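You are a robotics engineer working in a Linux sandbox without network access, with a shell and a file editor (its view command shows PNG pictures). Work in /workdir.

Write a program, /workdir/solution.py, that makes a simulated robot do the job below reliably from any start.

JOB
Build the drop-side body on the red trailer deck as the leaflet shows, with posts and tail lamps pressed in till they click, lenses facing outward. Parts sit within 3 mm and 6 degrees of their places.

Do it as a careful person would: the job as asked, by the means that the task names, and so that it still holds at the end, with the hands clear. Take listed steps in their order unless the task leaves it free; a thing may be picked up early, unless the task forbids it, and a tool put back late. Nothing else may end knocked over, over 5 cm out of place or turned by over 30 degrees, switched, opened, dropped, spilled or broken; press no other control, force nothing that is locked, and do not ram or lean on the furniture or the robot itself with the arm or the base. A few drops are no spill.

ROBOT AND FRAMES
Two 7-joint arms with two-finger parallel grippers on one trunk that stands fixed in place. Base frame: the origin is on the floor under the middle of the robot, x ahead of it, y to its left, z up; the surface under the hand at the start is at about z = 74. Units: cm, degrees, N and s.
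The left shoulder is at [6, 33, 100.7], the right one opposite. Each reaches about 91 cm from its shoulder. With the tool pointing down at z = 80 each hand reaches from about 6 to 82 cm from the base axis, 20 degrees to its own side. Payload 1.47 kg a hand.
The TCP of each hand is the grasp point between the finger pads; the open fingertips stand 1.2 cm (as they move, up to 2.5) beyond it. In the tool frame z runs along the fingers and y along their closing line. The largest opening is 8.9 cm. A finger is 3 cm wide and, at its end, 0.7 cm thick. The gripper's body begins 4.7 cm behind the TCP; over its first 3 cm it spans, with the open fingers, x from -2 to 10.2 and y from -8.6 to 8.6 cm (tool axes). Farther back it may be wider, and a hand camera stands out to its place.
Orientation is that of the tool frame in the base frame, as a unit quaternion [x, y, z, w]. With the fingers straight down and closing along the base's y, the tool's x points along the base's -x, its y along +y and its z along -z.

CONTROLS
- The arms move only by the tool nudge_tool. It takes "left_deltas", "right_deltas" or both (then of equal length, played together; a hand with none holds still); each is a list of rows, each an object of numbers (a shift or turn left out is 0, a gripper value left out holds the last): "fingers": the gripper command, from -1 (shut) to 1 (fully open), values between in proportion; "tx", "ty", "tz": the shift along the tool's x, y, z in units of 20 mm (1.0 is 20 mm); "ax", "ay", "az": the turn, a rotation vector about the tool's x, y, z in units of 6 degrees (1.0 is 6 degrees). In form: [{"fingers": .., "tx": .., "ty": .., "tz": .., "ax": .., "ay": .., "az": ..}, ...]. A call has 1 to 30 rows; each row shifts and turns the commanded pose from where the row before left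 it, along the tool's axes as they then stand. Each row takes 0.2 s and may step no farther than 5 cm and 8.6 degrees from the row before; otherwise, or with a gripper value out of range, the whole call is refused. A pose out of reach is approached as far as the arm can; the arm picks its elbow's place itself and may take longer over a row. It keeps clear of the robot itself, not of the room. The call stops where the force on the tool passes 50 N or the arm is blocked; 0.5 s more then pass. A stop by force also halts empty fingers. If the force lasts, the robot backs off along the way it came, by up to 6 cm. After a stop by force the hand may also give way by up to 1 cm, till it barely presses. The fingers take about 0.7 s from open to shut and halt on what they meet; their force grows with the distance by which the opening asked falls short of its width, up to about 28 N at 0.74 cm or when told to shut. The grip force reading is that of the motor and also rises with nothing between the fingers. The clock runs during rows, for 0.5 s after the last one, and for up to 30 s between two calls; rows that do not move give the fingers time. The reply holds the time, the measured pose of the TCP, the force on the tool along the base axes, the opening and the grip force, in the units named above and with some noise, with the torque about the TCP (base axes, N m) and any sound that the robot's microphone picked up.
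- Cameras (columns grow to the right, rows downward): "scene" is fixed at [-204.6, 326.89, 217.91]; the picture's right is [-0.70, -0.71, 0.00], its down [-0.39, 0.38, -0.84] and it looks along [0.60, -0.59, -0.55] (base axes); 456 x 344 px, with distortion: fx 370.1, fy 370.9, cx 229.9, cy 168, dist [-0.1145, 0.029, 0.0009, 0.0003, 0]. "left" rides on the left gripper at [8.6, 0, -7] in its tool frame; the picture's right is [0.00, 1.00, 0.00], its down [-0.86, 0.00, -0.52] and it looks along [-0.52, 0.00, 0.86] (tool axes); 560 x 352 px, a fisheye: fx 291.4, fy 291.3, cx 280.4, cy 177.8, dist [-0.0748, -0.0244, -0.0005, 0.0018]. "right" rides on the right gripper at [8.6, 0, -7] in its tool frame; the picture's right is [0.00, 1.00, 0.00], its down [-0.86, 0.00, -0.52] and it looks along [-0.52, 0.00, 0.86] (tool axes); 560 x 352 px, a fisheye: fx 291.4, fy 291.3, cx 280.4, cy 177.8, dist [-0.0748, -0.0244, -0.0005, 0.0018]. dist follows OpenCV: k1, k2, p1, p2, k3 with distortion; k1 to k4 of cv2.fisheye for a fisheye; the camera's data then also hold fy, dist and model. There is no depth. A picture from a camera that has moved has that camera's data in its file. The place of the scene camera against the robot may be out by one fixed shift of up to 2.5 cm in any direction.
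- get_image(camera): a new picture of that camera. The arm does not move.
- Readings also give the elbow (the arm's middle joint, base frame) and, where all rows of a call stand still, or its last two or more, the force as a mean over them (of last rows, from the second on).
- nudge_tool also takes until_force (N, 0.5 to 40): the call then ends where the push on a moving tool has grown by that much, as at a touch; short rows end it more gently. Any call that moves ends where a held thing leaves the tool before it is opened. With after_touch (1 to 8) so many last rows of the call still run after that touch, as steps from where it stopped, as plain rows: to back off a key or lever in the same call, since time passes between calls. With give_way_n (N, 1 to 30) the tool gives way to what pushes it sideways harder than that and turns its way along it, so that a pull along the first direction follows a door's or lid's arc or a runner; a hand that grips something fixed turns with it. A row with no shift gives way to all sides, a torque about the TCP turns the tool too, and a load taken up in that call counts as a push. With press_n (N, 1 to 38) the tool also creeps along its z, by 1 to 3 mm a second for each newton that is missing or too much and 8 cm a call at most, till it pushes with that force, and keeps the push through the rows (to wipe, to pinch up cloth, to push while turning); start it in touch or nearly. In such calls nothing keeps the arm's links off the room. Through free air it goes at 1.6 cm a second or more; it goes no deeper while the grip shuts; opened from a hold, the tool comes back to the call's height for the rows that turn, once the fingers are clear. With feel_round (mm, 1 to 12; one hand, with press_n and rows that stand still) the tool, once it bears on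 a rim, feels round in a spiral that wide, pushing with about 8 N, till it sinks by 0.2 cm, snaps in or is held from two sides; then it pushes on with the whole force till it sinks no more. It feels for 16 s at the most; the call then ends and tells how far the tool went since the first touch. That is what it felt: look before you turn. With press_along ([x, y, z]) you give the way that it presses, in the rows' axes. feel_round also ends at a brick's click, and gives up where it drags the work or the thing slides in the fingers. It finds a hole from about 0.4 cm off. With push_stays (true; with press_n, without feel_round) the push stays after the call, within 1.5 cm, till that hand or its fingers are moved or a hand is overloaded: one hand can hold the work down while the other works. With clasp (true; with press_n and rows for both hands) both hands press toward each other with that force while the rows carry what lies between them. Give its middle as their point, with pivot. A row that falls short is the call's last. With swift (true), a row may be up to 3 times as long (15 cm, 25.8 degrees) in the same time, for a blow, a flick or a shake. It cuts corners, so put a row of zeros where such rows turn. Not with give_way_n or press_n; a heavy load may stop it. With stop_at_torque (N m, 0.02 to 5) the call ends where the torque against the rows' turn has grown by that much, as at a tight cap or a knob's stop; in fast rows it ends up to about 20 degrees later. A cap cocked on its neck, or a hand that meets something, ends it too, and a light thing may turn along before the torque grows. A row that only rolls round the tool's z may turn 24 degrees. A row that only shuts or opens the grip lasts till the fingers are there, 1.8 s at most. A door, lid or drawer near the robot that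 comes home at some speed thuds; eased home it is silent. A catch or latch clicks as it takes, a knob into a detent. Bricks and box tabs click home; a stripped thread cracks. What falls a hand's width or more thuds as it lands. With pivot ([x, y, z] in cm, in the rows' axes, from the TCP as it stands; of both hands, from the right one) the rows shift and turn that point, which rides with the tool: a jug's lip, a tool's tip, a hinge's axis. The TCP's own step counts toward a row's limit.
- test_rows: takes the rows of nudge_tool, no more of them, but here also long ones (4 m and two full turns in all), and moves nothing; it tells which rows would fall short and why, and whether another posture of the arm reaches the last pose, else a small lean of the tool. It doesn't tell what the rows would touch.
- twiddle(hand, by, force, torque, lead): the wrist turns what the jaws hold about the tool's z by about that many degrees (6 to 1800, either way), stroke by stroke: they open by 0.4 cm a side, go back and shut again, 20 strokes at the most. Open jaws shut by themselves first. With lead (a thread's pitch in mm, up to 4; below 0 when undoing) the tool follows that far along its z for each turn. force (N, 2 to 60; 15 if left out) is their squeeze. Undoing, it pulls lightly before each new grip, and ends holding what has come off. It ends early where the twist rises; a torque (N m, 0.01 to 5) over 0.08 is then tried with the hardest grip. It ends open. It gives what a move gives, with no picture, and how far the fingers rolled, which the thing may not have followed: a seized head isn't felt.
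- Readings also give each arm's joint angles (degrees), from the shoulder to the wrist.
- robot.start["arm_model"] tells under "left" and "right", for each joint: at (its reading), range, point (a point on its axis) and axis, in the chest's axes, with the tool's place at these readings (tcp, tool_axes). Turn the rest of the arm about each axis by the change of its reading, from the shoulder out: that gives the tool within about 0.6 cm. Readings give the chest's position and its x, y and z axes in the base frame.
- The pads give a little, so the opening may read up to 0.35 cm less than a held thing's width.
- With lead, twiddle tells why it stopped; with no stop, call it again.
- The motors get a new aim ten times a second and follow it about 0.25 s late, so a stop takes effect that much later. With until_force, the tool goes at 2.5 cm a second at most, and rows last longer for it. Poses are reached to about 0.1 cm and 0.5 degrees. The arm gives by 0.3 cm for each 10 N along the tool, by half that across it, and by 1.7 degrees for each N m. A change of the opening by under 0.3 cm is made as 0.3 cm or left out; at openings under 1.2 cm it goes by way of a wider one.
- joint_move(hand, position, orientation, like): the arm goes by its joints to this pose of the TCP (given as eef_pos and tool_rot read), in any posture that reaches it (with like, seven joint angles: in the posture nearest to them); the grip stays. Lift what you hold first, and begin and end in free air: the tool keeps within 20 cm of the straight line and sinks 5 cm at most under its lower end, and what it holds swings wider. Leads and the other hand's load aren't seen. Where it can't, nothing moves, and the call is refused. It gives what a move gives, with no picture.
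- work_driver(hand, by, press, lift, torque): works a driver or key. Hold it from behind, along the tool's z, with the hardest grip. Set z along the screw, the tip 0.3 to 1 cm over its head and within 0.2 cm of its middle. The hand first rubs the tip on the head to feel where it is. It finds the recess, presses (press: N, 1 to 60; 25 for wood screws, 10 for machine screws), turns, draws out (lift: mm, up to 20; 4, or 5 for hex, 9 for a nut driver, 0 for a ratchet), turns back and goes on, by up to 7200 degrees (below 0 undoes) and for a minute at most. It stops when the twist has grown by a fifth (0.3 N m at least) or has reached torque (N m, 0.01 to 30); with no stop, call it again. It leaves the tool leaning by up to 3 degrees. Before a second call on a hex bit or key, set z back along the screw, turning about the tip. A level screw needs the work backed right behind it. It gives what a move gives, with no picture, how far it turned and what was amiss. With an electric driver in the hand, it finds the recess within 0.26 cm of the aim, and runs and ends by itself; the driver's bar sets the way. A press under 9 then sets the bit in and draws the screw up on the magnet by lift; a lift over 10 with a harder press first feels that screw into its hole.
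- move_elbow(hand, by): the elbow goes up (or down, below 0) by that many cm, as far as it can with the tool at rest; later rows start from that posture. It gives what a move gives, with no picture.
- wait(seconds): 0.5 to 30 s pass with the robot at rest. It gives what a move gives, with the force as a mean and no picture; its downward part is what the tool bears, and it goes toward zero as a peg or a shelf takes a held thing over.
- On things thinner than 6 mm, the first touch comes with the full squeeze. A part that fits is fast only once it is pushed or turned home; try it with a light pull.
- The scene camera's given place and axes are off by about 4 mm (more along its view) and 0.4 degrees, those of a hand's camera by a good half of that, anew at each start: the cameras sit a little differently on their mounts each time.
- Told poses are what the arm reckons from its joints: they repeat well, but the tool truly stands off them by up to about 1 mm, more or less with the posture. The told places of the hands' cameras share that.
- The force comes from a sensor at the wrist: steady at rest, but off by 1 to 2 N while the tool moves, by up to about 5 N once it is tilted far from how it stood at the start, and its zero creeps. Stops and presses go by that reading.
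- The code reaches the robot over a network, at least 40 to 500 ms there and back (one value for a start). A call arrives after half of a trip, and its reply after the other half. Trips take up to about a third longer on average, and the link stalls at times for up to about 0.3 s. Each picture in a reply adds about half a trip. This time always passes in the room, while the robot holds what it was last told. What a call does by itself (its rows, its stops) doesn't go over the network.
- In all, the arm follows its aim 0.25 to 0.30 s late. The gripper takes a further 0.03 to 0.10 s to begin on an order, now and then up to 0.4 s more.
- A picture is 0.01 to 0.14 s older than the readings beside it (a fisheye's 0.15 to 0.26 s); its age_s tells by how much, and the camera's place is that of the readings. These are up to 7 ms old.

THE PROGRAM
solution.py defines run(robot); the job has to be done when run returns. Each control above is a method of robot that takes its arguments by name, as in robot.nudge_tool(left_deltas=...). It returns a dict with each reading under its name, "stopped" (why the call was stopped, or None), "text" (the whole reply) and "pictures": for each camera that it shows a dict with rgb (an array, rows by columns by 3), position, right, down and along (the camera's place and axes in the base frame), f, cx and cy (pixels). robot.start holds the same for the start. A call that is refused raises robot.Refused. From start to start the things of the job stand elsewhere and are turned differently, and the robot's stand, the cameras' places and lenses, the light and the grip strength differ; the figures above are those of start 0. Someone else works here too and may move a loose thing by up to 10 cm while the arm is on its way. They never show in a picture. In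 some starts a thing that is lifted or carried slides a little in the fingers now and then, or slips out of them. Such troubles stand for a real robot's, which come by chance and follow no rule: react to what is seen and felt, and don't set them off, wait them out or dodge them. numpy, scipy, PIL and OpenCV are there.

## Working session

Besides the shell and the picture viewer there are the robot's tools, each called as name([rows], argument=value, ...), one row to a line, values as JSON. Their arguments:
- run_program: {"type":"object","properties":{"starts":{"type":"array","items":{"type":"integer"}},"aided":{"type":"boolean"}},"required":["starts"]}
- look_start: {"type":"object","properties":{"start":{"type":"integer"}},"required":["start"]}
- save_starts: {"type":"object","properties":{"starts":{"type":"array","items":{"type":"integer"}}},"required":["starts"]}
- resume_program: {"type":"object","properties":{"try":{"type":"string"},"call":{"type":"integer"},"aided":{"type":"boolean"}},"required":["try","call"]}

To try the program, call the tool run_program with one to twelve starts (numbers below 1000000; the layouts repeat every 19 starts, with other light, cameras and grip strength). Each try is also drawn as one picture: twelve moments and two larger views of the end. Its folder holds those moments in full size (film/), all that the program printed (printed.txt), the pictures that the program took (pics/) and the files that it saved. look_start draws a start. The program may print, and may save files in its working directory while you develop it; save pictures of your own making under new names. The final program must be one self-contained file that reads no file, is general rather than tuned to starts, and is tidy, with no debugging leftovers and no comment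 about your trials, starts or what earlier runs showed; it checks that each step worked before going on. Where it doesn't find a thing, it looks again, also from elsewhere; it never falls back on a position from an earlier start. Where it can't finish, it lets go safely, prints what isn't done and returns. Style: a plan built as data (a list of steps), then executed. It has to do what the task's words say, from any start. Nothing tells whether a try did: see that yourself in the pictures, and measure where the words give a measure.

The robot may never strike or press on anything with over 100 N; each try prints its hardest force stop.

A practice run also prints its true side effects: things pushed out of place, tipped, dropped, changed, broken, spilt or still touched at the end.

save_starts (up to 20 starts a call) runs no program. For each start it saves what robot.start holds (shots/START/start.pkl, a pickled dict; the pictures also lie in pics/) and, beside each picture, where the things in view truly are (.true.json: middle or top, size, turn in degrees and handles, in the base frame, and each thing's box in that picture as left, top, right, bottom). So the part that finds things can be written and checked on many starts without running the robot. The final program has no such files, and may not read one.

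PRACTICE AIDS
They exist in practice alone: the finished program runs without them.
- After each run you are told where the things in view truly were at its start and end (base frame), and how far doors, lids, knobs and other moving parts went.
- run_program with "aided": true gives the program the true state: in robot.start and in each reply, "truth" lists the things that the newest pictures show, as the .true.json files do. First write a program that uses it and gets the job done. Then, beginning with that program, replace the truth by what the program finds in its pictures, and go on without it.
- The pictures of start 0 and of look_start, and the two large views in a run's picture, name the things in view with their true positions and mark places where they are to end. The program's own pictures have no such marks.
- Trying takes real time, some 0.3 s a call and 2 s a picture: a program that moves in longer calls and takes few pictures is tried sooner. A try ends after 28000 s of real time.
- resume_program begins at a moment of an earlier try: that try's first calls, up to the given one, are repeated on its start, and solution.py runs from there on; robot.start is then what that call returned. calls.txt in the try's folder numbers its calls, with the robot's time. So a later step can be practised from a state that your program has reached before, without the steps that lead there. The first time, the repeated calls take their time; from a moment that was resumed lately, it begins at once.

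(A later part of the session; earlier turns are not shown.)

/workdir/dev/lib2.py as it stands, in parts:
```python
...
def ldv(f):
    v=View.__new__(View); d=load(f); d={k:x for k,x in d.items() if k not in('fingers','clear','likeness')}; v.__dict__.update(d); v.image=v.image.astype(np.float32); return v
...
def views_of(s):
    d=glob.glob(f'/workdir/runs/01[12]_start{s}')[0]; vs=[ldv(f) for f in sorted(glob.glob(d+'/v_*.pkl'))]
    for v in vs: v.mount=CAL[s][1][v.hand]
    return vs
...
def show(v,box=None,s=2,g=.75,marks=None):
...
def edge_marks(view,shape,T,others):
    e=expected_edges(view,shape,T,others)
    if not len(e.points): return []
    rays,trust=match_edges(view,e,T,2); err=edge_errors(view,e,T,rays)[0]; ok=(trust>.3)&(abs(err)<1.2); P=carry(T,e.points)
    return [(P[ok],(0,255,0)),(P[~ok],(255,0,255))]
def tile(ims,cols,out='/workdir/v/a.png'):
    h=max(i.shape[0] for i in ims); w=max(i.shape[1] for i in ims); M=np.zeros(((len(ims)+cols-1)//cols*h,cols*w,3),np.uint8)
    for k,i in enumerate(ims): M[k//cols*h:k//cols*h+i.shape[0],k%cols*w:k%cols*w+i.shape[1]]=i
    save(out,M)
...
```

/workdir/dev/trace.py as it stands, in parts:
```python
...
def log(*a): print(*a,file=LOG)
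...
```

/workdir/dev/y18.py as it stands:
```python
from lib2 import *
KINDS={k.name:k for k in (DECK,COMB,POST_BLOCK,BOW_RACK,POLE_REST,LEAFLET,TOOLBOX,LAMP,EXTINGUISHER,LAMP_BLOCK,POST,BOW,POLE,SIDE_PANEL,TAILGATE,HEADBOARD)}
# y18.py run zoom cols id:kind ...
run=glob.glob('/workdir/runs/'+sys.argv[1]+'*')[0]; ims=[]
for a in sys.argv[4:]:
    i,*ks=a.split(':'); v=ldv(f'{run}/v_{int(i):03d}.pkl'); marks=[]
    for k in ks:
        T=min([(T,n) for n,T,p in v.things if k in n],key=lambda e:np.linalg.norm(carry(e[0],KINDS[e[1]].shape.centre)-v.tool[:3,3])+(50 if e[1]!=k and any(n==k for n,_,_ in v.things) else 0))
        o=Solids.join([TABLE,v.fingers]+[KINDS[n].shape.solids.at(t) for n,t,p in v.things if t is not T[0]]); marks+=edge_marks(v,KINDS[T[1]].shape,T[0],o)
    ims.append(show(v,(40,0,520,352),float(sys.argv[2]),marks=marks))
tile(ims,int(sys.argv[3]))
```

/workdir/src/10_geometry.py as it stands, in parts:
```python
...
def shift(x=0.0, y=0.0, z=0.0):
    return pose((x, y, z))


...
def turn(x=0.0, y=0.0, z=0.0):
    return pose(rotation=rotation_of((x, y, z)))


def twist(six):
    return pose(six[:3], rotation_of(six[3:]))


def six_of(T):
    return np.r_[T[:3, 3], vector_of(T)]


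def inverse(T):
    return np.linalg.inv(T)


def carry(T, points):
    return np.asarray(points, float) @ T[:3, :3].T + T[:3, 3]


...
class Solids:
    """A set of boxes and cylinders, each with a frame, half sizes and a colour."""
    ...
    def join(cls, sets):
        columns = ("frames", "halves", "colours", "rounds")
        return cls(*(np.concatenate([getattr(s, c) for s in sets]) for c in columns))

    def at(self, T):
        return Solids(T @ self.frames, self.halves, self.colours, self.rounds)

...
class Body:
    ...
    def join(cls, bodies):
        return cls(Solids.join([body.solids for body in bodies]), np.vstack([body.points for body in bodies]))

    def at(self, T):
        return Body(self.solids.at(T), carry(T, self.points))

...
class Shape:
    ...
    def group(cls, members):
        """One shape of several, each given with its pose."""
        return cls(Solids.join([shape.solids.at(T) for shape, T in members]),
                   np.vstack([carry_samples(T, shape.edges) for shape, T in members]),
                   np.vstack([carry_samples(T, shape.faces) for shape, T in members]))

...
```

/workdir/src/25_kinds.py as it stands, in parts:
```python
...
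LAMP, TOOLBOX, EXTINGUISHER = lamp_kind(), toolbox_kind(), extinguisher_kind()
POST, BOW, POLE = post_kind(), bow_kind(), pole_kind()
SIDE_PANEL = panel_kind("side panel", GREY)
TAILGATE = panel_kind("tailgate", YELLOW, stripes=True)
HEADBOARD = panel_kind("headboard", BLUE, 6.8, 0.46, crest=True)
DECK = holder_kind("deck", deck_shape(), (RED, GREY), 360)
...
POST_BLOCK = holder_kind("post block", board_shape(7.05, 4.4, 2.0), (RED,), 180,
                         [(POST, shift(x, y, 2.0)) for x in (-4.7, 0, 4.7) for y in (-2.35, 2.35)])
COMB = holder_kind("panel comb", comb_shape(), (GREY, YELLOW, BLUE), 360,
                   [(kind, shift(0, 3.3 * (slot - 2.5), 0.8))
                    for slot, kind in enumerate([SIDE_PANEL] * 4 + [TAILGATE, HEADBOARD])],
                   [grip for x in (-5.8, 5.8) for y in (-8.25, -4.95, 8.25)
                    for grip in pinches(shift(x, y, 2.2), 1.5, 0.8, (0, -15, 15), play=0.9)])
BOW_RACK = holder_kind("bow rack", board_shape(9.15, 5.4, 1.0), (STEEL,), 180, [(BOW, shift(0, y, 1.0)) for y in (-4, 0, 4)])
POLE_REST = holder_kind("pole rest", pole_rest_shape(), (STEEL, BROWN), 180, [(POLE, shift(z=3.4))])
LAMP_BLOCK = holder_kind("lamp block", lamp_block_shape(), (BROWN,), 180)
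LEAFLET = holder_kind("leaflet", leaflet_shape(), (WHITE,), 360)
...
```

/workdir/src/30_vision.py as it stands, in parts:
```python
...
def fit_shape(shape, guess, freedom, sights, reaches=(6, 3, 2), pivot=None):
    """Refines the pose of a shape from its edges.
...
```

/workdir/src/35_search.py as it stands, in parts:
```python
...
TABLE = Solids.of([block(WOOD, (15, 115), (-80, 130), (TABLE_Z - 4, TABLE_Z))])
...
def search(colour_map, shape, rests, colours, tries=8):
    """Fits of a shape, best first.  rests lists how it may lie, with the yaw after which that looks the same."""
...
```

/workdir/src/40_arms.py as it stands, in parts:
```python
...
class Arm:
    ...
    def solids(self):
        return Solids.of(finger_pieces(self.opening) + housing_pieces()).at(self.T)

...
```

```bash
cd /workdir/dev; export OMP_NUM_THREADS=1; python y18.py 019_start8 1.5 2 56:side 57:side 58:side 60; grep -n -A14 "SEAT side panel" ../runs/019_start8/log.txt | head -24 | cut -c1-200
```

```text
420:SEAT side panel left lean 0 at [40.39 -16.42 78.62] real 512
421-   #293 t600 l slide [60.70 28.61 93.01] e [-0.03 -0.02 -0.07] 0.3 F [-1. -1.  0.] w0.61  
422-   #294 t605 l swing [40.32 -16.43 93.07] e [-0.05 -0.01 0.01] 0.2 F [-1. -1. -0.] w0.61  
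423-   #295 t607 l slide u7 [40.36 -16.45 90.82] e [-0.01 -0.03 -0.03] 0.2 F [-1. -1. -0.] w0.61  
424-   #296 look l 056
425-  fit side panel [0.03 -0.00 0.13 0.01 -1.43 -0.07] 0.61 104
426-  fit deck [0.00 -0.21 -0.05 -0.04 -0.01 0.02] 0.81 495
427-   #297 t608 l slide [40.45 -16.58 90.37] e [0.07 0.04 0.03] 0.2 F [-1. -1. -0.] w0.61  
428-   #298 t613 l slide u5 [40.42 -16.63 84.37] e [0.04 -0.01 1.13] 0.1 F [ 0. -0.  0.] w0.61 stopped in row 22 (left): UF 
429-   #299 t630 l slide p8 [40.52 -16.43 84.27] e [0.14 0.19 -0.09] 2.0 F [-6. -5.  7.] w0.64  
430-  inserted False [0.14 0.19 0.43]
431-   #300 t632 l slide [41.02 -15.89 90.32] e [0.50 0.54 -0.52] 2.1 F [-1. -1. -0.] w0.61  
432-   #301 t633 l slide u7 [41.05 -16.05 90.37] e [0.67 0.57 -0.47] 2.4 F [-1. -1. -1.] w0.61  
433-   #302 look l 057
434-  fit side panel [0.05 -0.01 0.07 0.02 0.89 -0.12] 0.66 96
--
494:SEAT side panel left lean 0 at [40.26 -16.55 78.53] real 662
495-   #348 t749 l slide [63.83 29.07 92.96] e [-0.08 0.01 -0.04] 0.0 F [-1. -1. -1.] w0.56  
496-   #349 t752 l swing [40.34 -16.45 92.98] e [0.05 0.09 -0.01] 0.2 F [-1. -1. -0.] w0.56  
497-   #350 t754 l slide u7 [40.28 -16.57 90.76] e [-0.01 -0.03 -0.03] 0.1 F [-1. -1. -0.] w0.56  
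498-   #351 look l 069
499-  fit side panel [-0.03 -0.00 0.01 0.01 -0.16 -0.13] 0.71 79
500-  fit deck [0.03 0.03 -0.01 -0.01 -0.01 0.02] 0.78 504
501-   #352 t755 l slide [40.34 -16.57 90.30] e [0.03 -0.06 0.01] 0.1 F [-1. -1. -0.] w0.56  
```

View /workdir/v/a.png

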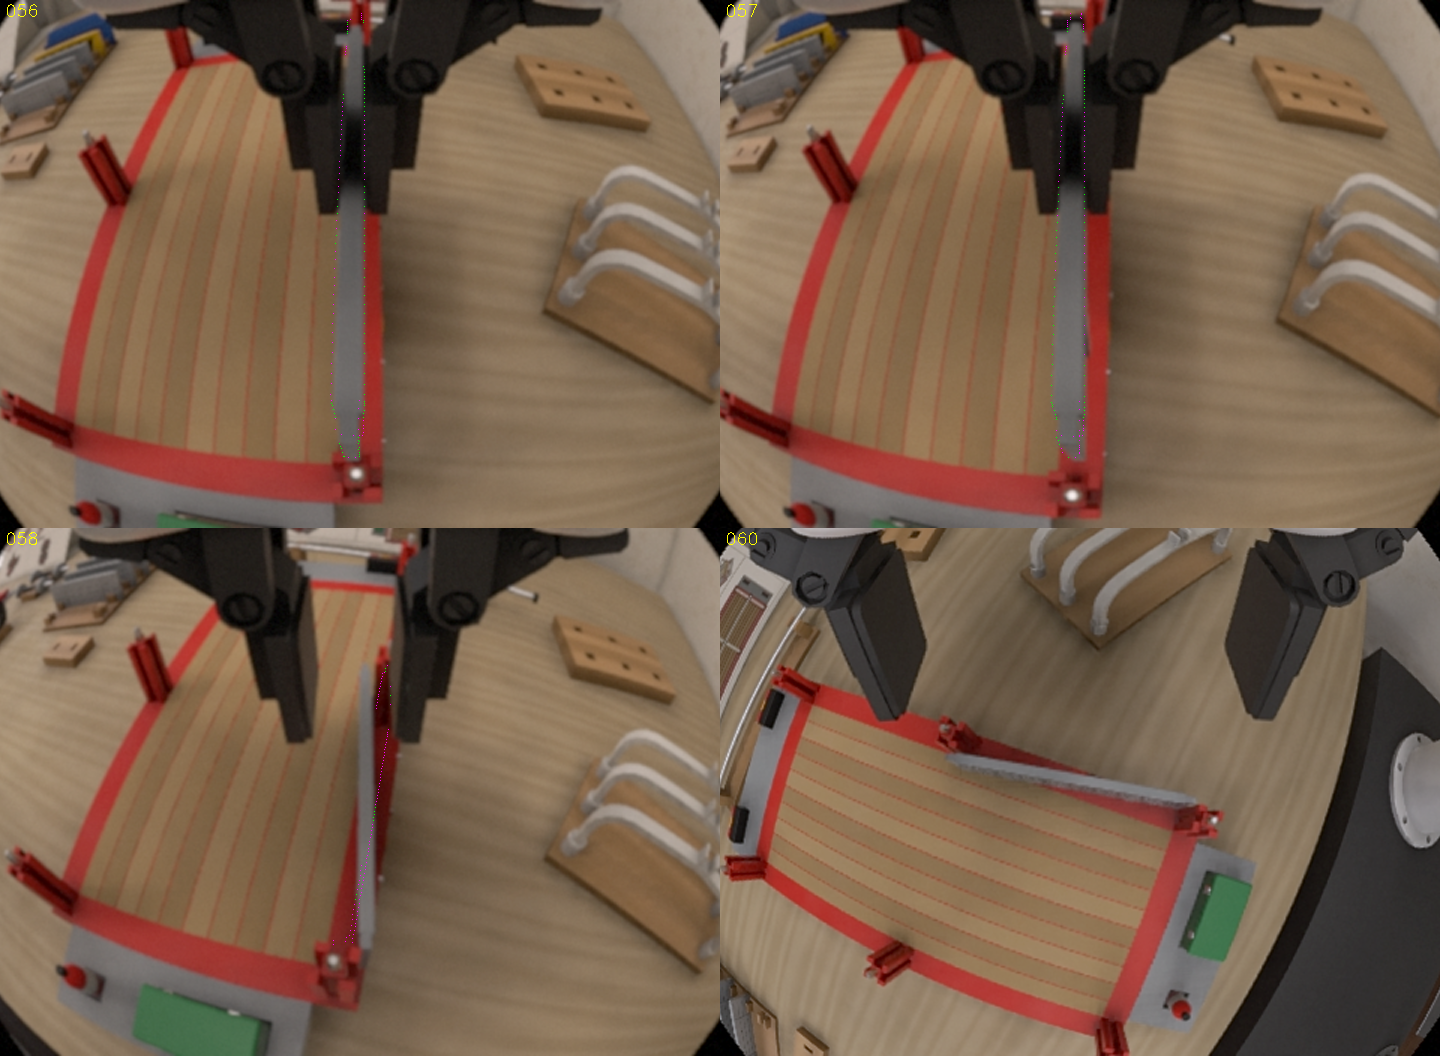

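```bash
cd /workdir/dev; sed -n 405,420p ../runs/019_start8/log.txt | cut -c1-160; python lg.py 019_start6 | sed -n '2,200p' | cut -c1-520
```

```text
   #282 t579 r slide u26 [62.36 1.98 83.76] e [0.11 -0.05 1.71] 0.7 F [ 2.  0. -1.] w1.60 stopped in row 14 (right): UF snap
   #283 t580 r fing3.2 [62.24 2.04 83.89] e [-0.01 0.01 0.13] 0.3 F [0. 0. 0.] w3.23  
   #284 t582 r slide [60.12 2.09 91.83] e [-0.03 0.01 0.07] 0.3 F [ 0.  0. -0.] w3.23  
== resume at 284
TAKE side panel left lean 0 at [60.75 28.69 74.80] real 501
   #285 t586 r swing [26.99 -40.00 108.02] e [-0.01 0.00 0.02] 0.1 F [0. 0. 0.] w3.23  
   #286 t587 l fing2.2 [27.02 39.99 108.03] e [0.02 -0.01 0.03] 0.2 F [-1. -1.  0.] w2.21  
   #287 t590 l swing [58.80 28.61 90.43] e [0.05 -0.08 0.00] 0.2 F [-1. -1.  0.] w2.21  
   #288 t592 l slide u7 [58.75 28.66 87.98] e [0.00 -0.03 -0.02] 0.2 F [-1. -1.  0.] w2.21  
   #289 look l 055
  fit panel comb [-0.05 -0.03 -0.05 0.00 0.02 -0.20] 0.65 634
  fit side panel [0.03 0.03 0.00 0.21 0.01 0.07] 0.78 89
   #290 t596 l slide u7 [60.72 28.65 79.98] e [-0.01 0.02 0.03] 0.3 F [-1. -1.  0.] w2.21  
   #291 t597 l fing0.0 [60.72 28.65 79.98] e [-0.01 0.02 0.03] 0.2 F [-1. -1.  0.] w0.56  
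   #292 t599 l slide [60.68 28.64 82.95] e [-0.05 0.01 -0.00] 0.3 F [-1. -1. -0.] w0.56  
SEAT side panel left lean 0 at [40.39 -16.42 78.62] real 512
35 TAKE tail lamp L/0@43,10 <015> lamp(.07 -.03 0 -0.6|.67) w3.39
43 OFFER tail lamp L/43@42,0 <016> lamp(.01 0 .08 -0.2|.65)
47 TAKE tail lamp R/47@42,0 <017> lamp(.02 .04 0 -0.5|.78) w3.39
55 SEAT tail lamp R/0@57,-20 <018> lamp(-.02 0 -.01 -0.2|.67) deck(-.09 .03 -.02 0.0|.89) u5:[.04 .10 1.47] p8:[.15 .12 -.58]sank IN [.15 .12 .29] u26:[-.07 .10 1.36]UF snap
65 TAKE tail lamp L/0@45,18 <019> lamp(.04 -.05 0 -0.8|.77) w3.39
72 OFFER tail lamp L/43@42,0 <020> lamp(.03 0 0 -0.6|.55)
76 TAKE tail lamp R/47@42,0 <021> lamp(.10 .14 0 0.2|.62) w3.39
83 SEAT tail lamp R/0@68,-21 <022> lamp(.13 0 .14 -1.9|.45) deck(.05 .02 -.01 -0.0|.86) u5:[.05 .03 2.12] | TROUBLE the tail lamp slipped out of the fingers DROP:[0 0 0]the force on the tool passed its limit at 50 N (the readings are from after the stop) | FIND AGAIN tail lamp <023> <024> <025> | search (2, 3, 9) 0.90 0.68 0.58 [67.51 -29.71 74.70] -159
98 TAKE tail lamp R/0@67,-29 <026> lamp(.11 -.01 0 0.1|.72) w3.39
105 REST tail lamp R/0@45,0 <027> lamp(-.03 0 -.02 -0.1|.62) u2.5:[.03 0 .69]
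112 TAKE tail lamp L/0@45,0 <028> lamp(-.03 -.01 0 0.1|.86) w3.39
120 OFFER tail lamp L/43@42,0 <029> lamp(-.08 0 0 0.2|.82)
124 TAKE tail lamp R/47@42,0 <030> lamp(-.12 -.08 0 0.0|.54) w3.39
131 SEAT tail lamp R/0@68,-21 <031> lamp(0 0 .02 -0.2|.62) deck(-.07 -.05 .03 0.1|.88) u5:[.09 .10 .84] IN [.09 .10 .24] u26:[.07 .14 1.60]F[-11, 0, 23]snap fing5.0:[.06 .13 1.60]
140 TAKE fire extinguisher L/0@59,41 <032> exti(.02 .09 0 -0.0|.63) w1.33
149 SEAT fire extinguisher L/0@70,17 | TROUBLE the fire extinguisher slipped out of the fingers DROP:[0 0 0]the held thing left the tool | FIND AGAIN fire extinguisher <033> <034> <035> | search (2,) 0.63 0.51 0.43 [58.24 42.17 74.62] -110
158 TAKE fire extinguisher L/0@58,42 <036> exti(.07 -.07 0 -1.3|.85) w1.36
165 OFFER fire extinguisher L/43@40,0 <037> exti(.06 0 .05 -1.5|.71)
169 TAKE fire extinguisher R/47@40,0 <038> exti(-.08 -.02 0 0.0|.59) w1.36
177 SEAT fire extinguisher R/30@70,17 <039> exti(.03 0 .08 0.0|.63) deck(.18 .10 0 -0.1|.94) u5:[-.01 -.07 .74] IN [-.01 -.07 .14] <040> deck(-.05 .03 -.02 0.0|.93) exti(-.04 -.07 0 0.1|.90) | misfit 0.08 0.2
186 TAKE toolbox L/0@48,29 <041> tool(-.01 -.08 0 1.0|.98) w2.92
194 SEAT toolbox L/0@64,18 <042> tool(-.13 0 0 1.3|.77) deck(.12 -.21 .04 -0.1|.83) u5:[0 .04 1.37] p8:[-.08 .10 -.78]sank IN [-.08 .10 0] <043> deck(-.11 .02 -.07 0.1|.89) tool(.04 -.05 .04 0.6|.93) | misfit 0.07 0.7
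204 TAKE post R/0@72,-35 <044> bloc(-.03 -.17 .01 -0.5|.60) post(.07 .01 -.01 -0.8|.75) w1.60
212 SEAT post R/0@56,-0 <045> post(-.06 0 .15 0.2|.71) deck(0 .14 -.02 0.0|.94) u5:[0 0 1.86] p8:[-.02 -.01 -1.05]sank IN [-.02 -.01 .21] u26:[.03 -.06 1.86]UF snap
222 TAKE post R/0@73,-40 <046> bloc(.01 -.10 .02 0.2|.67) post(.07 -.01 -.01 -0.4|.70) w1.60
228 SEAT post R/0@55,-16 <047> post(-.01 0 .14 1.3|.74) deck(-.05 -.04 .04 -0.0|.91) u5:[.01 .02 1.80] p8:[-.03 -.15 -1.04]sank IN [-.03 -.15 .17] u26:[.07 .06 1.88]UF snap
238 TAKE post R/15@74,-45 <048> bloc(0 .05 .02 0.3|.71) post(.00 .01 0 -0.0|.74) w1.60
245 SEAT post R/15@58,15 <049> post(-.01 -.01 .10 0.0|.59) deck(.12 .07 -.01 0.0|.84) u5:[0 -.01 1.85] p8:[.13 -.16 -1.05]sank IN [.13 -.16 .20] u26:[-.06 .03 1.85]UF snap
255 TAKE post R/15@77,-35 <050> bloc(.05 .22 .01 0.1|.68) post(.03 -.02 0 0.1|.74) w1.60
261 SEAT post R/15@72,-2 <051> post(.02 -.01 .04 0.7|.28) deck(-.06 -.08 .04 0.0|.88) u5:[.01 .04 2.02] p8:[-.15 .05 -1.01]sank IN [-.15 .05 .41] u26:[.11 -.05 1.86]F[-9, -6, 22]snap fing3.2:[.10 -.08 1.84]
271 TAKE post R/15@78,-39 <052> bloc(-.04 -.09 0 -0.4|.70) post(.01 -.07 0 0.2|.79) w1.60
277 SEAT post R/15@71,-18 <053> post(.00 -.01 .02 0.4|.25) deck(-.05 .02 -.01 -0.0|.87) u5:[.04 -.03 1.10] IN [.04 -.03 .50] u26:[.09 -.07 1.84]UF snap
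286 TAKE post R/45@78,-44 <054> bloc(.12 -.06 0 0.1|.57) post(-.01 .01 0 -0.2|.72) w1.60
292 SEAT post R/45@74,13 <055> post(-.02 -.01 .01 -0.2|.47) deck(.05 .09 0 -0.0|.89) u5:[.06 .09 2.02] p8:[-.06 -.32 -1.19]sank IN [-.06 -.32 .23] u26:[.10 .11 1.83]F[-7, -8, 19]snap fing3.2:[.02 .11 1.81]
302 TAKE side panel L/0@66,33 <056> comb(.11 -.13 -.04 0.2|.70) pane(0 .02 0 0.3|.83) w0.55
311 SEAT side panel L/0@57,7 <057> pane(0 0 0 0.1|.81) deck(.08 -.16 0 -0.0|.83) u5:[.02 .06 .60] IN [.02 .06 0] <058> deck(.07 .03 .04 -0.0|.80) pane(.02 -.02 0 1.5|.78) | misfit 0.03 1.5
320 TAKE side panel L/0@69,32 <059> comb(-.02 -.05 .01 0.1|.71) pane(.01 0 0 0.3|.81) w0.55
326 SEAT side panel L/0@56,-8 <060> pane(.04 .01 .02 -0.0|.81) deck(-.12 -.04 -.02 0.0|.87) u5:[.04 .10 5.44] p8:[.08 .25 -4.92]F[-6, -2, 11] IN [.08 .25 -.08] slide:[.25 .46 -.79] <061> deck(-.07 .13 -.07 -0.1|.79) pane(.00 .06 -.02 1.4|.77) | misfit 0.07 1.5
336 TAKE side panel L/30@72,32 <062> comb(-.11 .02 -.06 0.1|.78) pane(.01 .03 0 0.4|.85) w0.59
342 SEAT side panel L/30@73,5 <063> pane(-.09 .01 0 -1.5|.74) deck(.06 -.05 .03 0.3|.75) u5:[-.03 .08 1.29] p8:[-.05 .16 -.27]F[11, -6, 5] NOTIN [-.05 .16 .42] slide:[-.42 .30 -.80] u7:[-.38 .26 -.66] <064> pane(-.05 -.01 .01 -1.2|.79) deck(-.22 .14 -.02 0.4|.77) slide:[-.42 .25 -.61] u5:[-.37 .34 6.24] p8:[-.53 .24 -.91]sank u5:[.04 0 5.20] p8:[-.22 -.16 -1.01]sank u5:[.06 -.08 4.00] p8:[-.39 -.02 -.58]sank u5:[.07 .08 3.28] p8:[-.02 -.06 -2.51]sank IN [-1.16 0 .17] <065> deck(.01 -.05 -.02 -0.0|.61) pane(-.01 -.0
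364 TAKE side panel L/15@76,32 <066> comb(.02 .15 0 -0.3|.70) pane(-.02 0 0 0.2|.77) w0.59
370 OFFER side panel L/20@50,0 | REFUSED left it found no way there; nothing moved SWINGFAIL:[23.90 25.88 -.43] <067> pane(-.12 0 -.01 -0.2|.56)
376 TAKE side panel R/25@50,0 <068> pane(.24 -.03 .01 -0.3|.70) w0.59
384 SEAT side panel R/30@71,-10 <069> pane(-.04 .01 -.05 -2.0|.44) deck(-.04 .13 .03 0.1|.81) u5:[.03 .12 .68] IN [.03 .12 .08] <070> deck(.02 .02 .06 -0.1|.74) pane(-.01 .08 0 1.2|.83) | misfit 0.08 1.2
393 DRAG panel comb L/0@72,32 <071> comb(0 -.13 0 0.2|.66) w1.52
403 TAKE tailgate L/15@77,31 <072> comb(-.01 .09 -.03 0.5|.76) tail(-.05 .02 0 0.4|.76) w0.59
410 SEAT tailgate L/15@63,-17 <073> tail(-.03 0 -.05 -0.2|.85) deck(-.02 -.14 -.02 -0.1|.70) u5:[.03 .02 .94] IN [.03 .02 .34] <074> deck(.06 .02 -.02 0.1|.76) tail(.01 -.02 .01 0.1|.91) | misfit 0.02 0.1
419 DRAG panel comb L/0@68,40 <075> comb(.06 .05 .01 -0.2|.70) w1.52
428 TAKE headboard L/15@76,39 <076> comb(.05 .06 0 0.4|.70) head(.04 .05 0 0.6|.86) w0.35
436 SEAT headboard L/15@65,14 <077> head(.03 -.01 .01 0.4|.93) deck(.12 0 0 -0.1|.63) u5:[-.03 -.02 5.45] p8:[-.24 .01 -5.04]F[5, 2, 7] IN [-.24 .01 -.18] slide:[-.37 -.24 -.70] <078> deck(-.11 -.01 -.04 0.2|.63) head(-.05 -.01 -.01 0.2|.98) | misfit 0.05 0.2
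446 DRAG panel comb L/0@74,32 fing2.4:[-.34 -.24 -.59] <079> comb(.03 .08 0 0.2|.75) w1.52
455 TAKE roof bow R/0@51,-37 <080> rack(-.02 .03 -.02 0.3|.82) bow(.04 0 .02 -0.1|.88) w1.01
463 SEAT roof bow R/0@63,-17 <081> bow(.01 -.01 .04 0.6|.80) deck(-.17 .09 -.01 -0.1|.75) u5:[.01 .04 .72] IN [.01 .04 .12] <082> deck(-.03 .09 -.03 -0.1|.71) bow(-.03 0 .01 0.2|.95) | misfit 0.03 0.3
472 TAKE roof bow R/0@55,-37 <083> rack(-.07 -.03 -.02 -0.2|.94) bow(.00 0 .01 0.2|.98) w1.01
478 SEAT roof bow R/0@64,-1 <084> bow(-.06 -.01 .05 -0.2|.85) deck(.13 -.01 .13 0.1|.65) u5:[-.03 -.06 .57] IN [-.03 -.06 -.03] <085> deck(-.07 -.02 -.11 -0.1|.73) bow(-.06 .02 .01 0.2|.95) | misfit 0.07 0.2
487 TAKE roof bow R/30@59,-37 <086> rack(.09 .05 -.02 0.1|.95) bow(-.01 .01 .01 -0.1|.94) w1.01
493 SEAT roof bow R/30@65,14 <087> bow(-.02 0 .09 0.4|.77) deck(.11 .02 .01 -0.1|.63) u5:[-.04 -.04 1.46] p8:[.04 -.10 -1.11]F[2, 0, 8] IN [.04 -.10 -.25] slide:[.06 -.22 -.78] <088> deck(.01 .01 -.03 -0.0|.68) bow(-.01 -.03 .02 -0.6|.97) | misfit 0.03 0.6
503 TAKE ridge pole L/62@78,2 <089> rest(.45 -.04 0 0.1|.59) pole(-.06 .01 -.01 0.1|.52) | misfit 0.06 0.1 <090> rest(-.20 -.04 0 -0.1|.59) pole(.00 .08 0 -0.3|.52) w0.82
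516 OFFER ridge pole L/41@48,-8 <091> pole(-.01 0 -.01 -1.2|.37)
520 TAKE ridge pole R/21@48,-8 <092> pole(0 .08 0 0.3|.70) w0.74
529 SEAT ridge pole R/0@64,-1 <093> pole(.00 -.01 .07 -1.2|.74) deck(0 -.10 -.01 -0.1|.62) u5:[.02 .04 .62] IN [.02 .04 .02] <094> deck(-.02 .10 .03 0.1|.70) pole(.10 .18 -.02 0.2|.57) | misfit 0.21 0.3 | TROUBLE the ridge pole does not sit right
540 TAKE ridge pole R/20@64,-1 <095> deck(-.01 -.05 0 -0.0|.62) pole(0 -.09 0 -0.3|.58) w0.74
546 SEAT ridge pole R/0@64,-1 <096> pole(0 -.01 .04 -0.8|.75) deck(.04 .16 .06 0.0|.63) u5:[.01 .05 .53] IN [.01 .05 -.07] <097> deck(-.04 -.11 -.01 -0.1|.70) pole(-.18 .02 -.05 0.3|.63) | misfit 0.19 0.3 | TROUBLE the ridge pole does not sit right
555 TAKE ridge pole R/20@64,-1 <098> deck(.09 -.14 .02 -0.2|.72) pole(0 .04 0 -0.0|.70) w0.74
561 SEAT ridge pole R/0@64,-1 <099> pole(.00 -.01 -.01 0.2|.58) deck(-.03 .03 -.03 0.1|.62) u5:[.03 .03 .53] IN [.03 .03 -.07] <100> deck(-.02 .08 .01 0.0|.71) pole(-.07 .14 -.04 0.3|.52) | misfit 0.16 0.3
573 END real 1091 cpu 78 mem 430 | 
```

```bash
cd /workdir/dev; export OMP_NUM_THREADS=1; cat > y20.py <<'E'
from lib2 import *
KINDS={k.name:k for k in (DECK,COMB,POST_BLOCK,BOW_RACK,POLE_REST,LEAFLET,TOOLBOX,LAMP,EXTINGUISHER,LAMP_BLOCK,POST,BOW,POLE,SIDE_PANEL,TAILGATE,HEADBOARD)}
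ims=[]
for a in sys.argv[1:]:
    r,i=a.split(':'); run=glob.glob('/workdir/runs/'+r)[0]; v=ldv(f'{run}/v_{int(i):03d}.pkl')
    n,T=[(n,T) for n,T,p in v.things if p=='Arm'][0]; S=KINDS[n].shape
    o=Solids.join([TABLE,v.fingers]+[KINDS[m].shape.solids.at(t) for m,t,p in v.things if t is not T])
    res=[]
    for x,z,ay in itertools.product((-.4,0,.4),(-.3,0,.3,.6),(-6,0,6)):
        G=T@v.grip@twist(np.array([x,0,z,0,ay,0]))@inverse(v.grip)
        f=fit_shape(S,G,(.3,.02,.3,.2,4,.2),[(v,o)],(6,3,2),v.grip); res.append((f.support,f.amount,six_of(inverse(T@v.grip)@f.T@v.grip),f))
    res.sort(key=lambda e:-e[0]); print(a,n,*['%.2f/%.0f %s'%(s,am,d[[0,2,4]]) for s,am,d,f in res[:3]],'sp',res[0][3].spread[[0,2,4]])
    ims.append(show(v,(carry(T,S.centre),160 if n!='side panel' else 240,160 if n!='side panel' else 240),3 if n!='side panel' else 2,marks=edge_marks(v,S,res[0][3].T,o)))
tile(ims,3)
E
python y20.py 019_start6:22 019_start6:31 019_start6:51 019_start6:53 019_start6:49 019_start6:55 019_start6:63 019_start6:69 019_start8:56
```

```text
019_start6:22 tail lamp 0.57/67 [-0.26  0.71 -3.63] 0.55/67 [-0.12  0.58 -4.31] 0.55/68 [-0.31  0.75 -3.07] sp [0.12 0.14 1.07]
019_start6:31 tail lamp 0.87/47 [ 0.48 -0.17 -7.21] 0.86/47 [ 0.62 -0.27 -7.89] 0.81/46 [ 0.08  0.15 -4.84] sp [0.17 0.16 1.34]
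019_start6:51 post 0.59/64 [-0.34  0.6   0.27] 0.57/52 [-0.12  0.45 -2.68] 0.56/62 [-0.36  0.64 -2.41] sp [0.12 0.1  0.97]
019_start6:53 post 0.54/58 [-0.45  0.67  0.27] 0.52/48 [-0.15  0.39  1.86] 0.51/46 [-0.41  0.64 -3.94] sp [0.13 0.11 0.86]
019_start6:49 post 0.63/65 [-0.44  0.47  0.94] 0.59/65 [-0.49  0.53  5.48] 0.59/64 [-0.35  0.4  -2.43] sp [0.12 0.1  0.86]
019_start6:55 post 0.77/29 [-0.12  0.3  -0.36] 0.73/33 [-0.33  0.52 -0.23] 0.68/30 [ 0.11  0.05 -0.3 ] sp [0.12 0.13 1.06]
019_start6:63 side panel 0.87/56 [-0.32  0.71  0.  ] 0.87/57 [-0.09  0.68 -2.29] 0.85/58 [ 0.1   0.66 -4.15] sp [0.22 0.26 2.3 ]
019_start6:69 side panel 0.45/58 [-0.31 -0.28 -0.65] 0.44/53 [ 0.02 -0.34 -1.25] 0.44/59 [-0.03 -0.06 -2.03] sp [0.18 0.19 0.56]
019_start8:56 side panel 0.67/102 [0.02 0.61 0.04] 0.66/103 [-0.02  0.53  0.73] 0.66/102 [0.01 0.55 0.27] sp [0.08 0.09 0.81]
```

View /workdir/v/a.png

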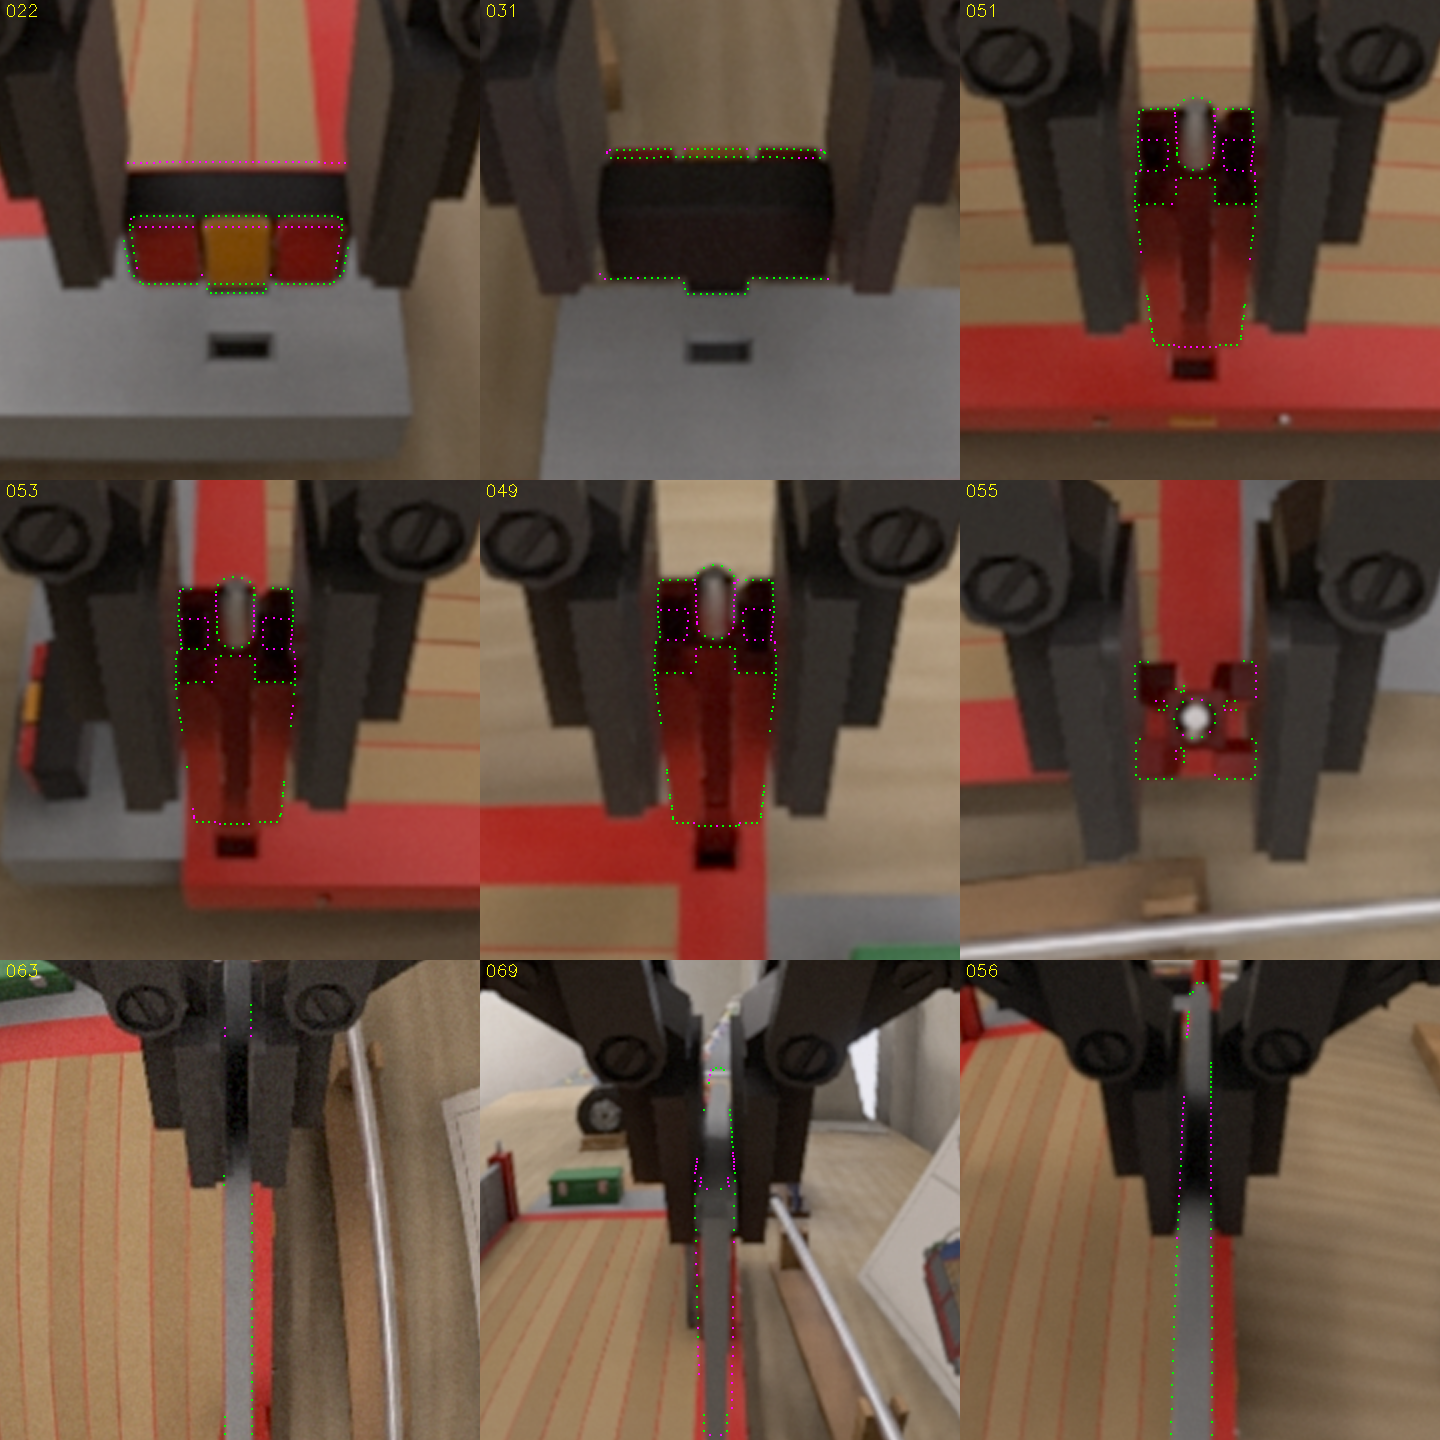

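```bash
cd /workdir/dev; export OMP_NUM_THREADS=1; python lg.py 019_start6 355 364 | cut -c1-400; python lg.py 019_start8 300 340 | cut -c330-1200 | head -3;  python y18.py 019_start6 1.5 2 65:side 100:ridge
```

```text
 p8:[-.53 .24 -.91]sank u5:[.04 0 5.20] p8:[-.22 -.16 -1.01]sank u5:[.06 -.08 4.00] p8:[-.39 -.02 -.58]sank u5:[.07 .08 3.28] p8:[-.02 -.06 -2.51]sank IN [-1.16 0 .17] <065> deck(.01 -.05 -.02 -0.0|.61) pane(-.01 -.06 0 -0.8|.35) | misfit 0.06 0.9
364 TAKE side panel L/15@76,32
4 -.04 -.02 -0.1|.70) pane(0 .01 0 -0.1|.11) | TROUBLE the side panel is not in its place | FIND AGAIN side panel <059> <060> <061> | search (7,) 0.03 0.01 0.01 [40.52 -14.00 78.81] 6 <062> <063> <064> <065> | search (7,) 0.30 0.29 0.26 [33.54 -64.10 74.28] -176 <066> <067> | search (7,) 0.24 0.24 0.22 [37.58 -58.29 78.82] 180
```

View /workdir/v/a.png

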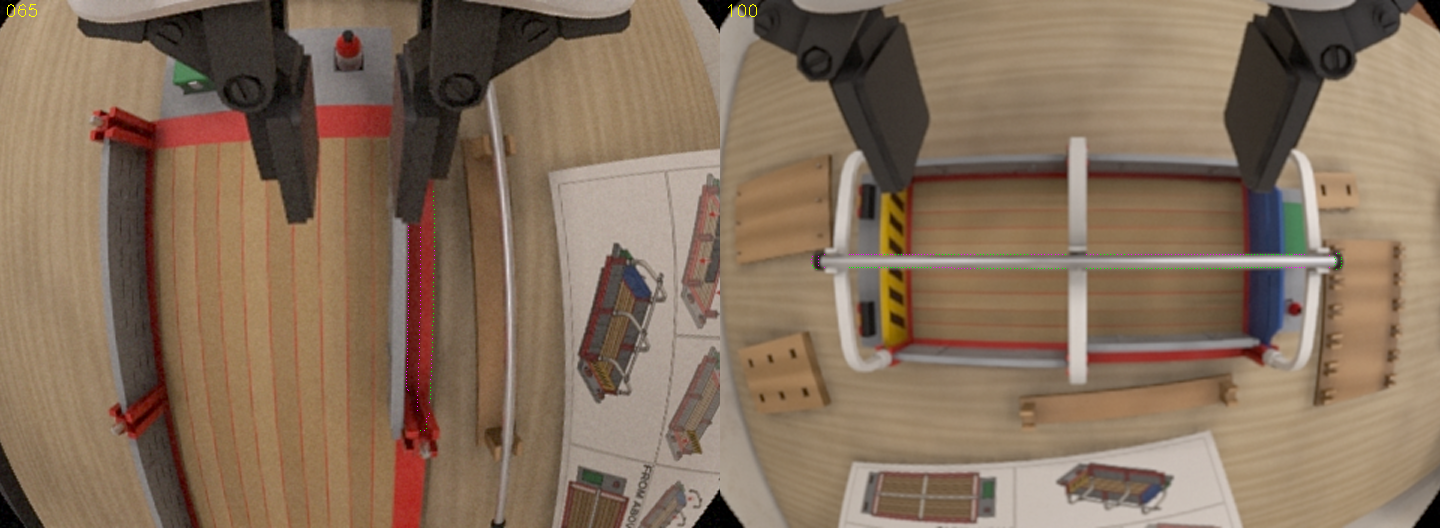

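```bash
cd /workdir/dev; export OMP_NUM_THREADS=1; cat >> lib2.py <<'E'
KINDS={k.name:k for k in (DECK,COMB,POST_BLOCK,BOW_RACK,POLE_REST,LEAFLET,TOOLBOX,LAMP,EXTINGUISHER,LAMP_BLOCK,POST,BOW,POLE,SIDE_PANEL,TAILGATE,HEADBOARD)}
import re
def seats_of(run):
    """(kind, first view, rim heights, final height, check view)"""
    out=[]; cur=None
    for l in open(run+'/log.txt'):
        if re.match(r'[A-Z]{3,} ',l):
            cur=None
            if l.startswith('SEAT'): cur=dict(kind=re.match(r'SEAT (.*?) (left|right)',l).group(1),views=[],fit=None,h=[],fin=None,lean=int(l.split('lean ')[1].split()[0])); out.append(cur)
        elif cur is not None:
            if 'FIND AGAIN' in l: cur=None
            elif ' look ' in l: cur['views'].append(int(l.split()[-1]))
            elif l.startswith('  fit') and cur['fit'] is None: cur['fit']=[float(x) for x in re.search(r'\[(.*?)\]',l).group(1).split()]
            elif 'inserted' in l and cur['fin'] is None: cur['fin']=float(l.split()[-1][:-1]); cur['ok']='True' in l
            elif 'misfit' in l: cur['check']=cur['views'][-1]
    return [c for c in out if c['views']]
def others_in(v,T): return Solids.join([TABLE,v.fingers]+[KINDS[m].shape.solids.at(t) for m,t,p in v.things if t is not T])
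E
cat > y21.py <<'E'
from lib2 import *
rows={}
for run in sorted(glob.glob('/workdir/runs/019*')):
  for c in seats_of(run):
    if c['fin'] is None or c['fin']>1.2: continue
    v=ldv(f"{run}/v_{c['views'][0]:03d}.pkl"); n,T=[(n,T) for n,T,p in v.things if p=='Arm'][0]; S=KINDS[n].shape; o=others_in(v,T)
    down=-v.tool[2,:3]; pivot=v.grip@turn(y=np.degrees(np.arctan2(down[0],down[2])))
    f=np.array(c['fit']); sh=1 if np.linalg.norm(f[:3])>.25 or abs(f[4])>2.5 else .3
    truth=c['fin']+sh*(f[:3]@down)
    res=[]
    for d in (0,.35,.7,1.1):
        ft=fit_shape(S,T@pivot@shift(z=d)@inverse(pivot),(.06,.02,.25,.2,1.5,.2),[(v,o)],(6,3,2),pivot); res.append((ft.support,six_of(inverse(T@pivot)@ft.T@pivot)[[0,2,4]],ft.amount))
    b=max(res,key=lambda r:r[0]-.05*abs(r[1][1]))
    rows.setdefault(n,[]).append('%s:%d/%d t%.2f z%.2f x%.2f a%.0f s%.2f|%.2f,%.2f'%(run[-1],c['views'][0],c['lean'],truth,b[1][1],b[1][0],b[1][2],b[0],res[0][1][1],res[0][0]))
for n,r in rows.items():
    print(n); 
    for i in range(0,len(r),3): print('  '+'   '.join(r[i:i+3]).replace('0.','.'))
E
python y21.py
```

```text
tail lamp
  0:18/0 t.28 z.16 x-.01 a1 s.67|.13,.65   0:25/0 t.27 z.01 x-.00 a1 s.69|.01,.69   4:18/0 t.29 z-.07 x-.01 a0 s.56|-.07,.56
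  4:22/0 t.57 z.04 x-.02 a0 s.59|.02,.58   6:18/0 t.29 z-.04 x-.00 a-0 s.69|-.04,.69   6:31/0 t.25 z.10 x-.02 a-1 s.65|.03,.64
  8:24/0 t.45 z.06 x-.01 a-0 s.67|.06,.67   8:30/0 t.40 z-.03 x-.00 a0 s.47|-.03,.47
fire extinguisher
  0:27/15 t.02 z.21 x.00 a0 s.78|.21,.78   4:24/0 t-.02 z.07 x-.03 a-1 s.86|-.04,.82   6:39/30 t.16 z.22 x.02 a0 s.67|.22,.67
  8:32/15 t.15 z.09 x-.03 a0 s.66|-.00,.65
toolbox
  0:30/0 t.10 z.03 x-.01 a-0 s.69|.03,.69   4:27/0 t.04 z.03 x.04 a1 s.79|.03,.79   6:42/0 t.00 z.10 x.06 a-3 s.66|-.07,.64
  8:35/15 t.09 z-.04 x-.06 a1 s.66|-.04,.66
post
  0:33/0 t.08 z-.01 x-.02 a-1 s.60|-.01,.60   0:35/0 t.07 z-.02 x-.03 a-1 s.69|-.02,.69   0:37/0 t.14 z-.06 x-.01 a-0 s.66|-.06,.66
  0:39/0 t.12 z.01 x-.02 a-1 s.53|.01,.53   0:41/15 t.15 z.04 x-.02 a-0 s.65|.04,.65   0:43/30 t.20 z.05 x-.01 a-0 s.46|.05,.46
  4:30/0 t.08 z-.02 x-.02 a-0 s.58|-.02,.58   4:32/0 t.21 z-.02 x-.01 a0 s.60|-.02,.60   4:34/0 t.23 z.03 x-.02 a-1 s.62|.03,.62
  4:36/15 t.13 z-.07 x-.03 a-0 s.51|-.07,.51   4:38/15 t.14 z-.03 x-.02 a1 s.52|-.03,.52   4:40/45 t.16 z.29 x-.01 a0 s.72|.07,.65
  6:45/0 t.25 z.13 x-.02 a-0 s.67|.13,.67   6:47/0 t.21 z.14 x-.01 a1 s.74|.14,.74   6:49/15 t.23 z.15 x-.01 a-0 s.60|.15,.60
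  6:51/15 t.42 z.46 x-.02 a2 s.60|.09,.28   6:53/15 t.51 z.38 x.00 a1 s.55|.08,.28   6:55/45 t.24 z.05 x-.01 a-0 s.48|.05,.48
  8:38/0 t.25 z.06 x-.01 a0 s.63|.06,.63   8:46/0 t.22 z-.04 x-.01 a-1 s.51|-.04,.51   8:48/0 t.25 z-.02 x-.02 a0 s.64|-.02,.64
  8:50/0 t.19 z-.01 x-.01 a0 s.57|-.01,.57   8:52/0 t.31 z.83 x.01 a-1 s.53|-.01,.48   8:54/0 t.16 z-.02 x-.01 a-0 s.51|-.02,.51
side panel
  0:45/0 t-.01 z-.02 x-.00 a-0 s.77|-.02,.77   0:48/0 t.03 z-.04 x-.02 a-1 s.79|-.04,.79   0:51/15 t-.01 z.11 x-.00 a1 s.90|-.14,.85
  0:54/45 t-.02 z.60 x-.00 a1 s.85|.02,.80   4:42/0 t-.17 z.11 x.01 a-0 s.82|.11,.82   4:45/0 t-.08 z.03 x.00 a-0 s.85|.03,.85
  4:48/15 t-.04 z-.00 x-.00 a-0 s.70|-.00,.70   4:51/30 t-.11 z.20 x.01 a1 s.83|-.09,.82   6:57/0 t.00 z-.00 x.00 a0 s.81|-.00,.81
  6:60/0 t-.07 z.05 x-.00 a-0 s.84|.05,.84   6:63/30 t.43 z.71 x.01 a0 s.85|.21,.77   6:69/30 t.06 z-.07 x-.00 a-2 s.44|-.07,.44
  8:56/0 t.47 z.60 x-.00 a0 s.67|.52,.66   8:93/0 t.20 z.28 x-.00 a-0 s.96|.22,.95   8:113/0 t-.27 z-.05 x.00 a0 s.42|-.05,.42
tailgate
  0:57/30 t-.05 z-.18 x-.02 a-0 s.90|-.18,.90   4:54/30 t-.05 z.16 x.02 a1 s.84|.16,.84   6:73/15 t.33 z-.09 x-.00 a-0 s.90|-.09,.90
headboard
  0:60/15 t-.06 z.63 x-.00 a0 s.98|.13,.87   4:58/15 t-.05 z.07 x.01 a0 s1.00|.07,1.00   6:77/15 t-.18 z.01 x.01 a1 s.93|.01,.93
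roof bow
  0:63/0 t.06 z.01 x.01 a-0 s.86|.01,.86   0:66/0 t.05 z.06 x.02 a-0 s.84|.02,.83   0:69/15 t.10 z.01 x.03 a0 s.86|-.01,.86
  4:62/0 t-.03 z.06 x.01 a-0 s.83|.02,.83   4:65/0 t-.02 z.01 x-.01 a-0 s.88|-.03,.86   4:68/15 t.03 z-.15 x-.03 a-0 s.80|-.15,.80
  6:81/0 t.13 z.05 x.00 a1 s.80|.05,.80   6:84/0 t-.02 z.10 x-.00 a-0 s.85|.08,.85   6:87/30 t-.22 z.11 x.01 a1 s.76|.11,.76
ridge pole
  0:73/40 t.12 z.90 x-.01 a-0 s.88|.23,.83   4:72/40 t.01 z.34 x-.00 a-1 s.75|.13,.72   6:93/0 t.04 z.15 x.00 a-0 s.74|.15,.74
  6:96/0 t-.06 z.09 x.00 a-0 s.74|.09,.74   6:99/0 t-.07 z.31 x-.00 a1 s.61|-.04,.58
```

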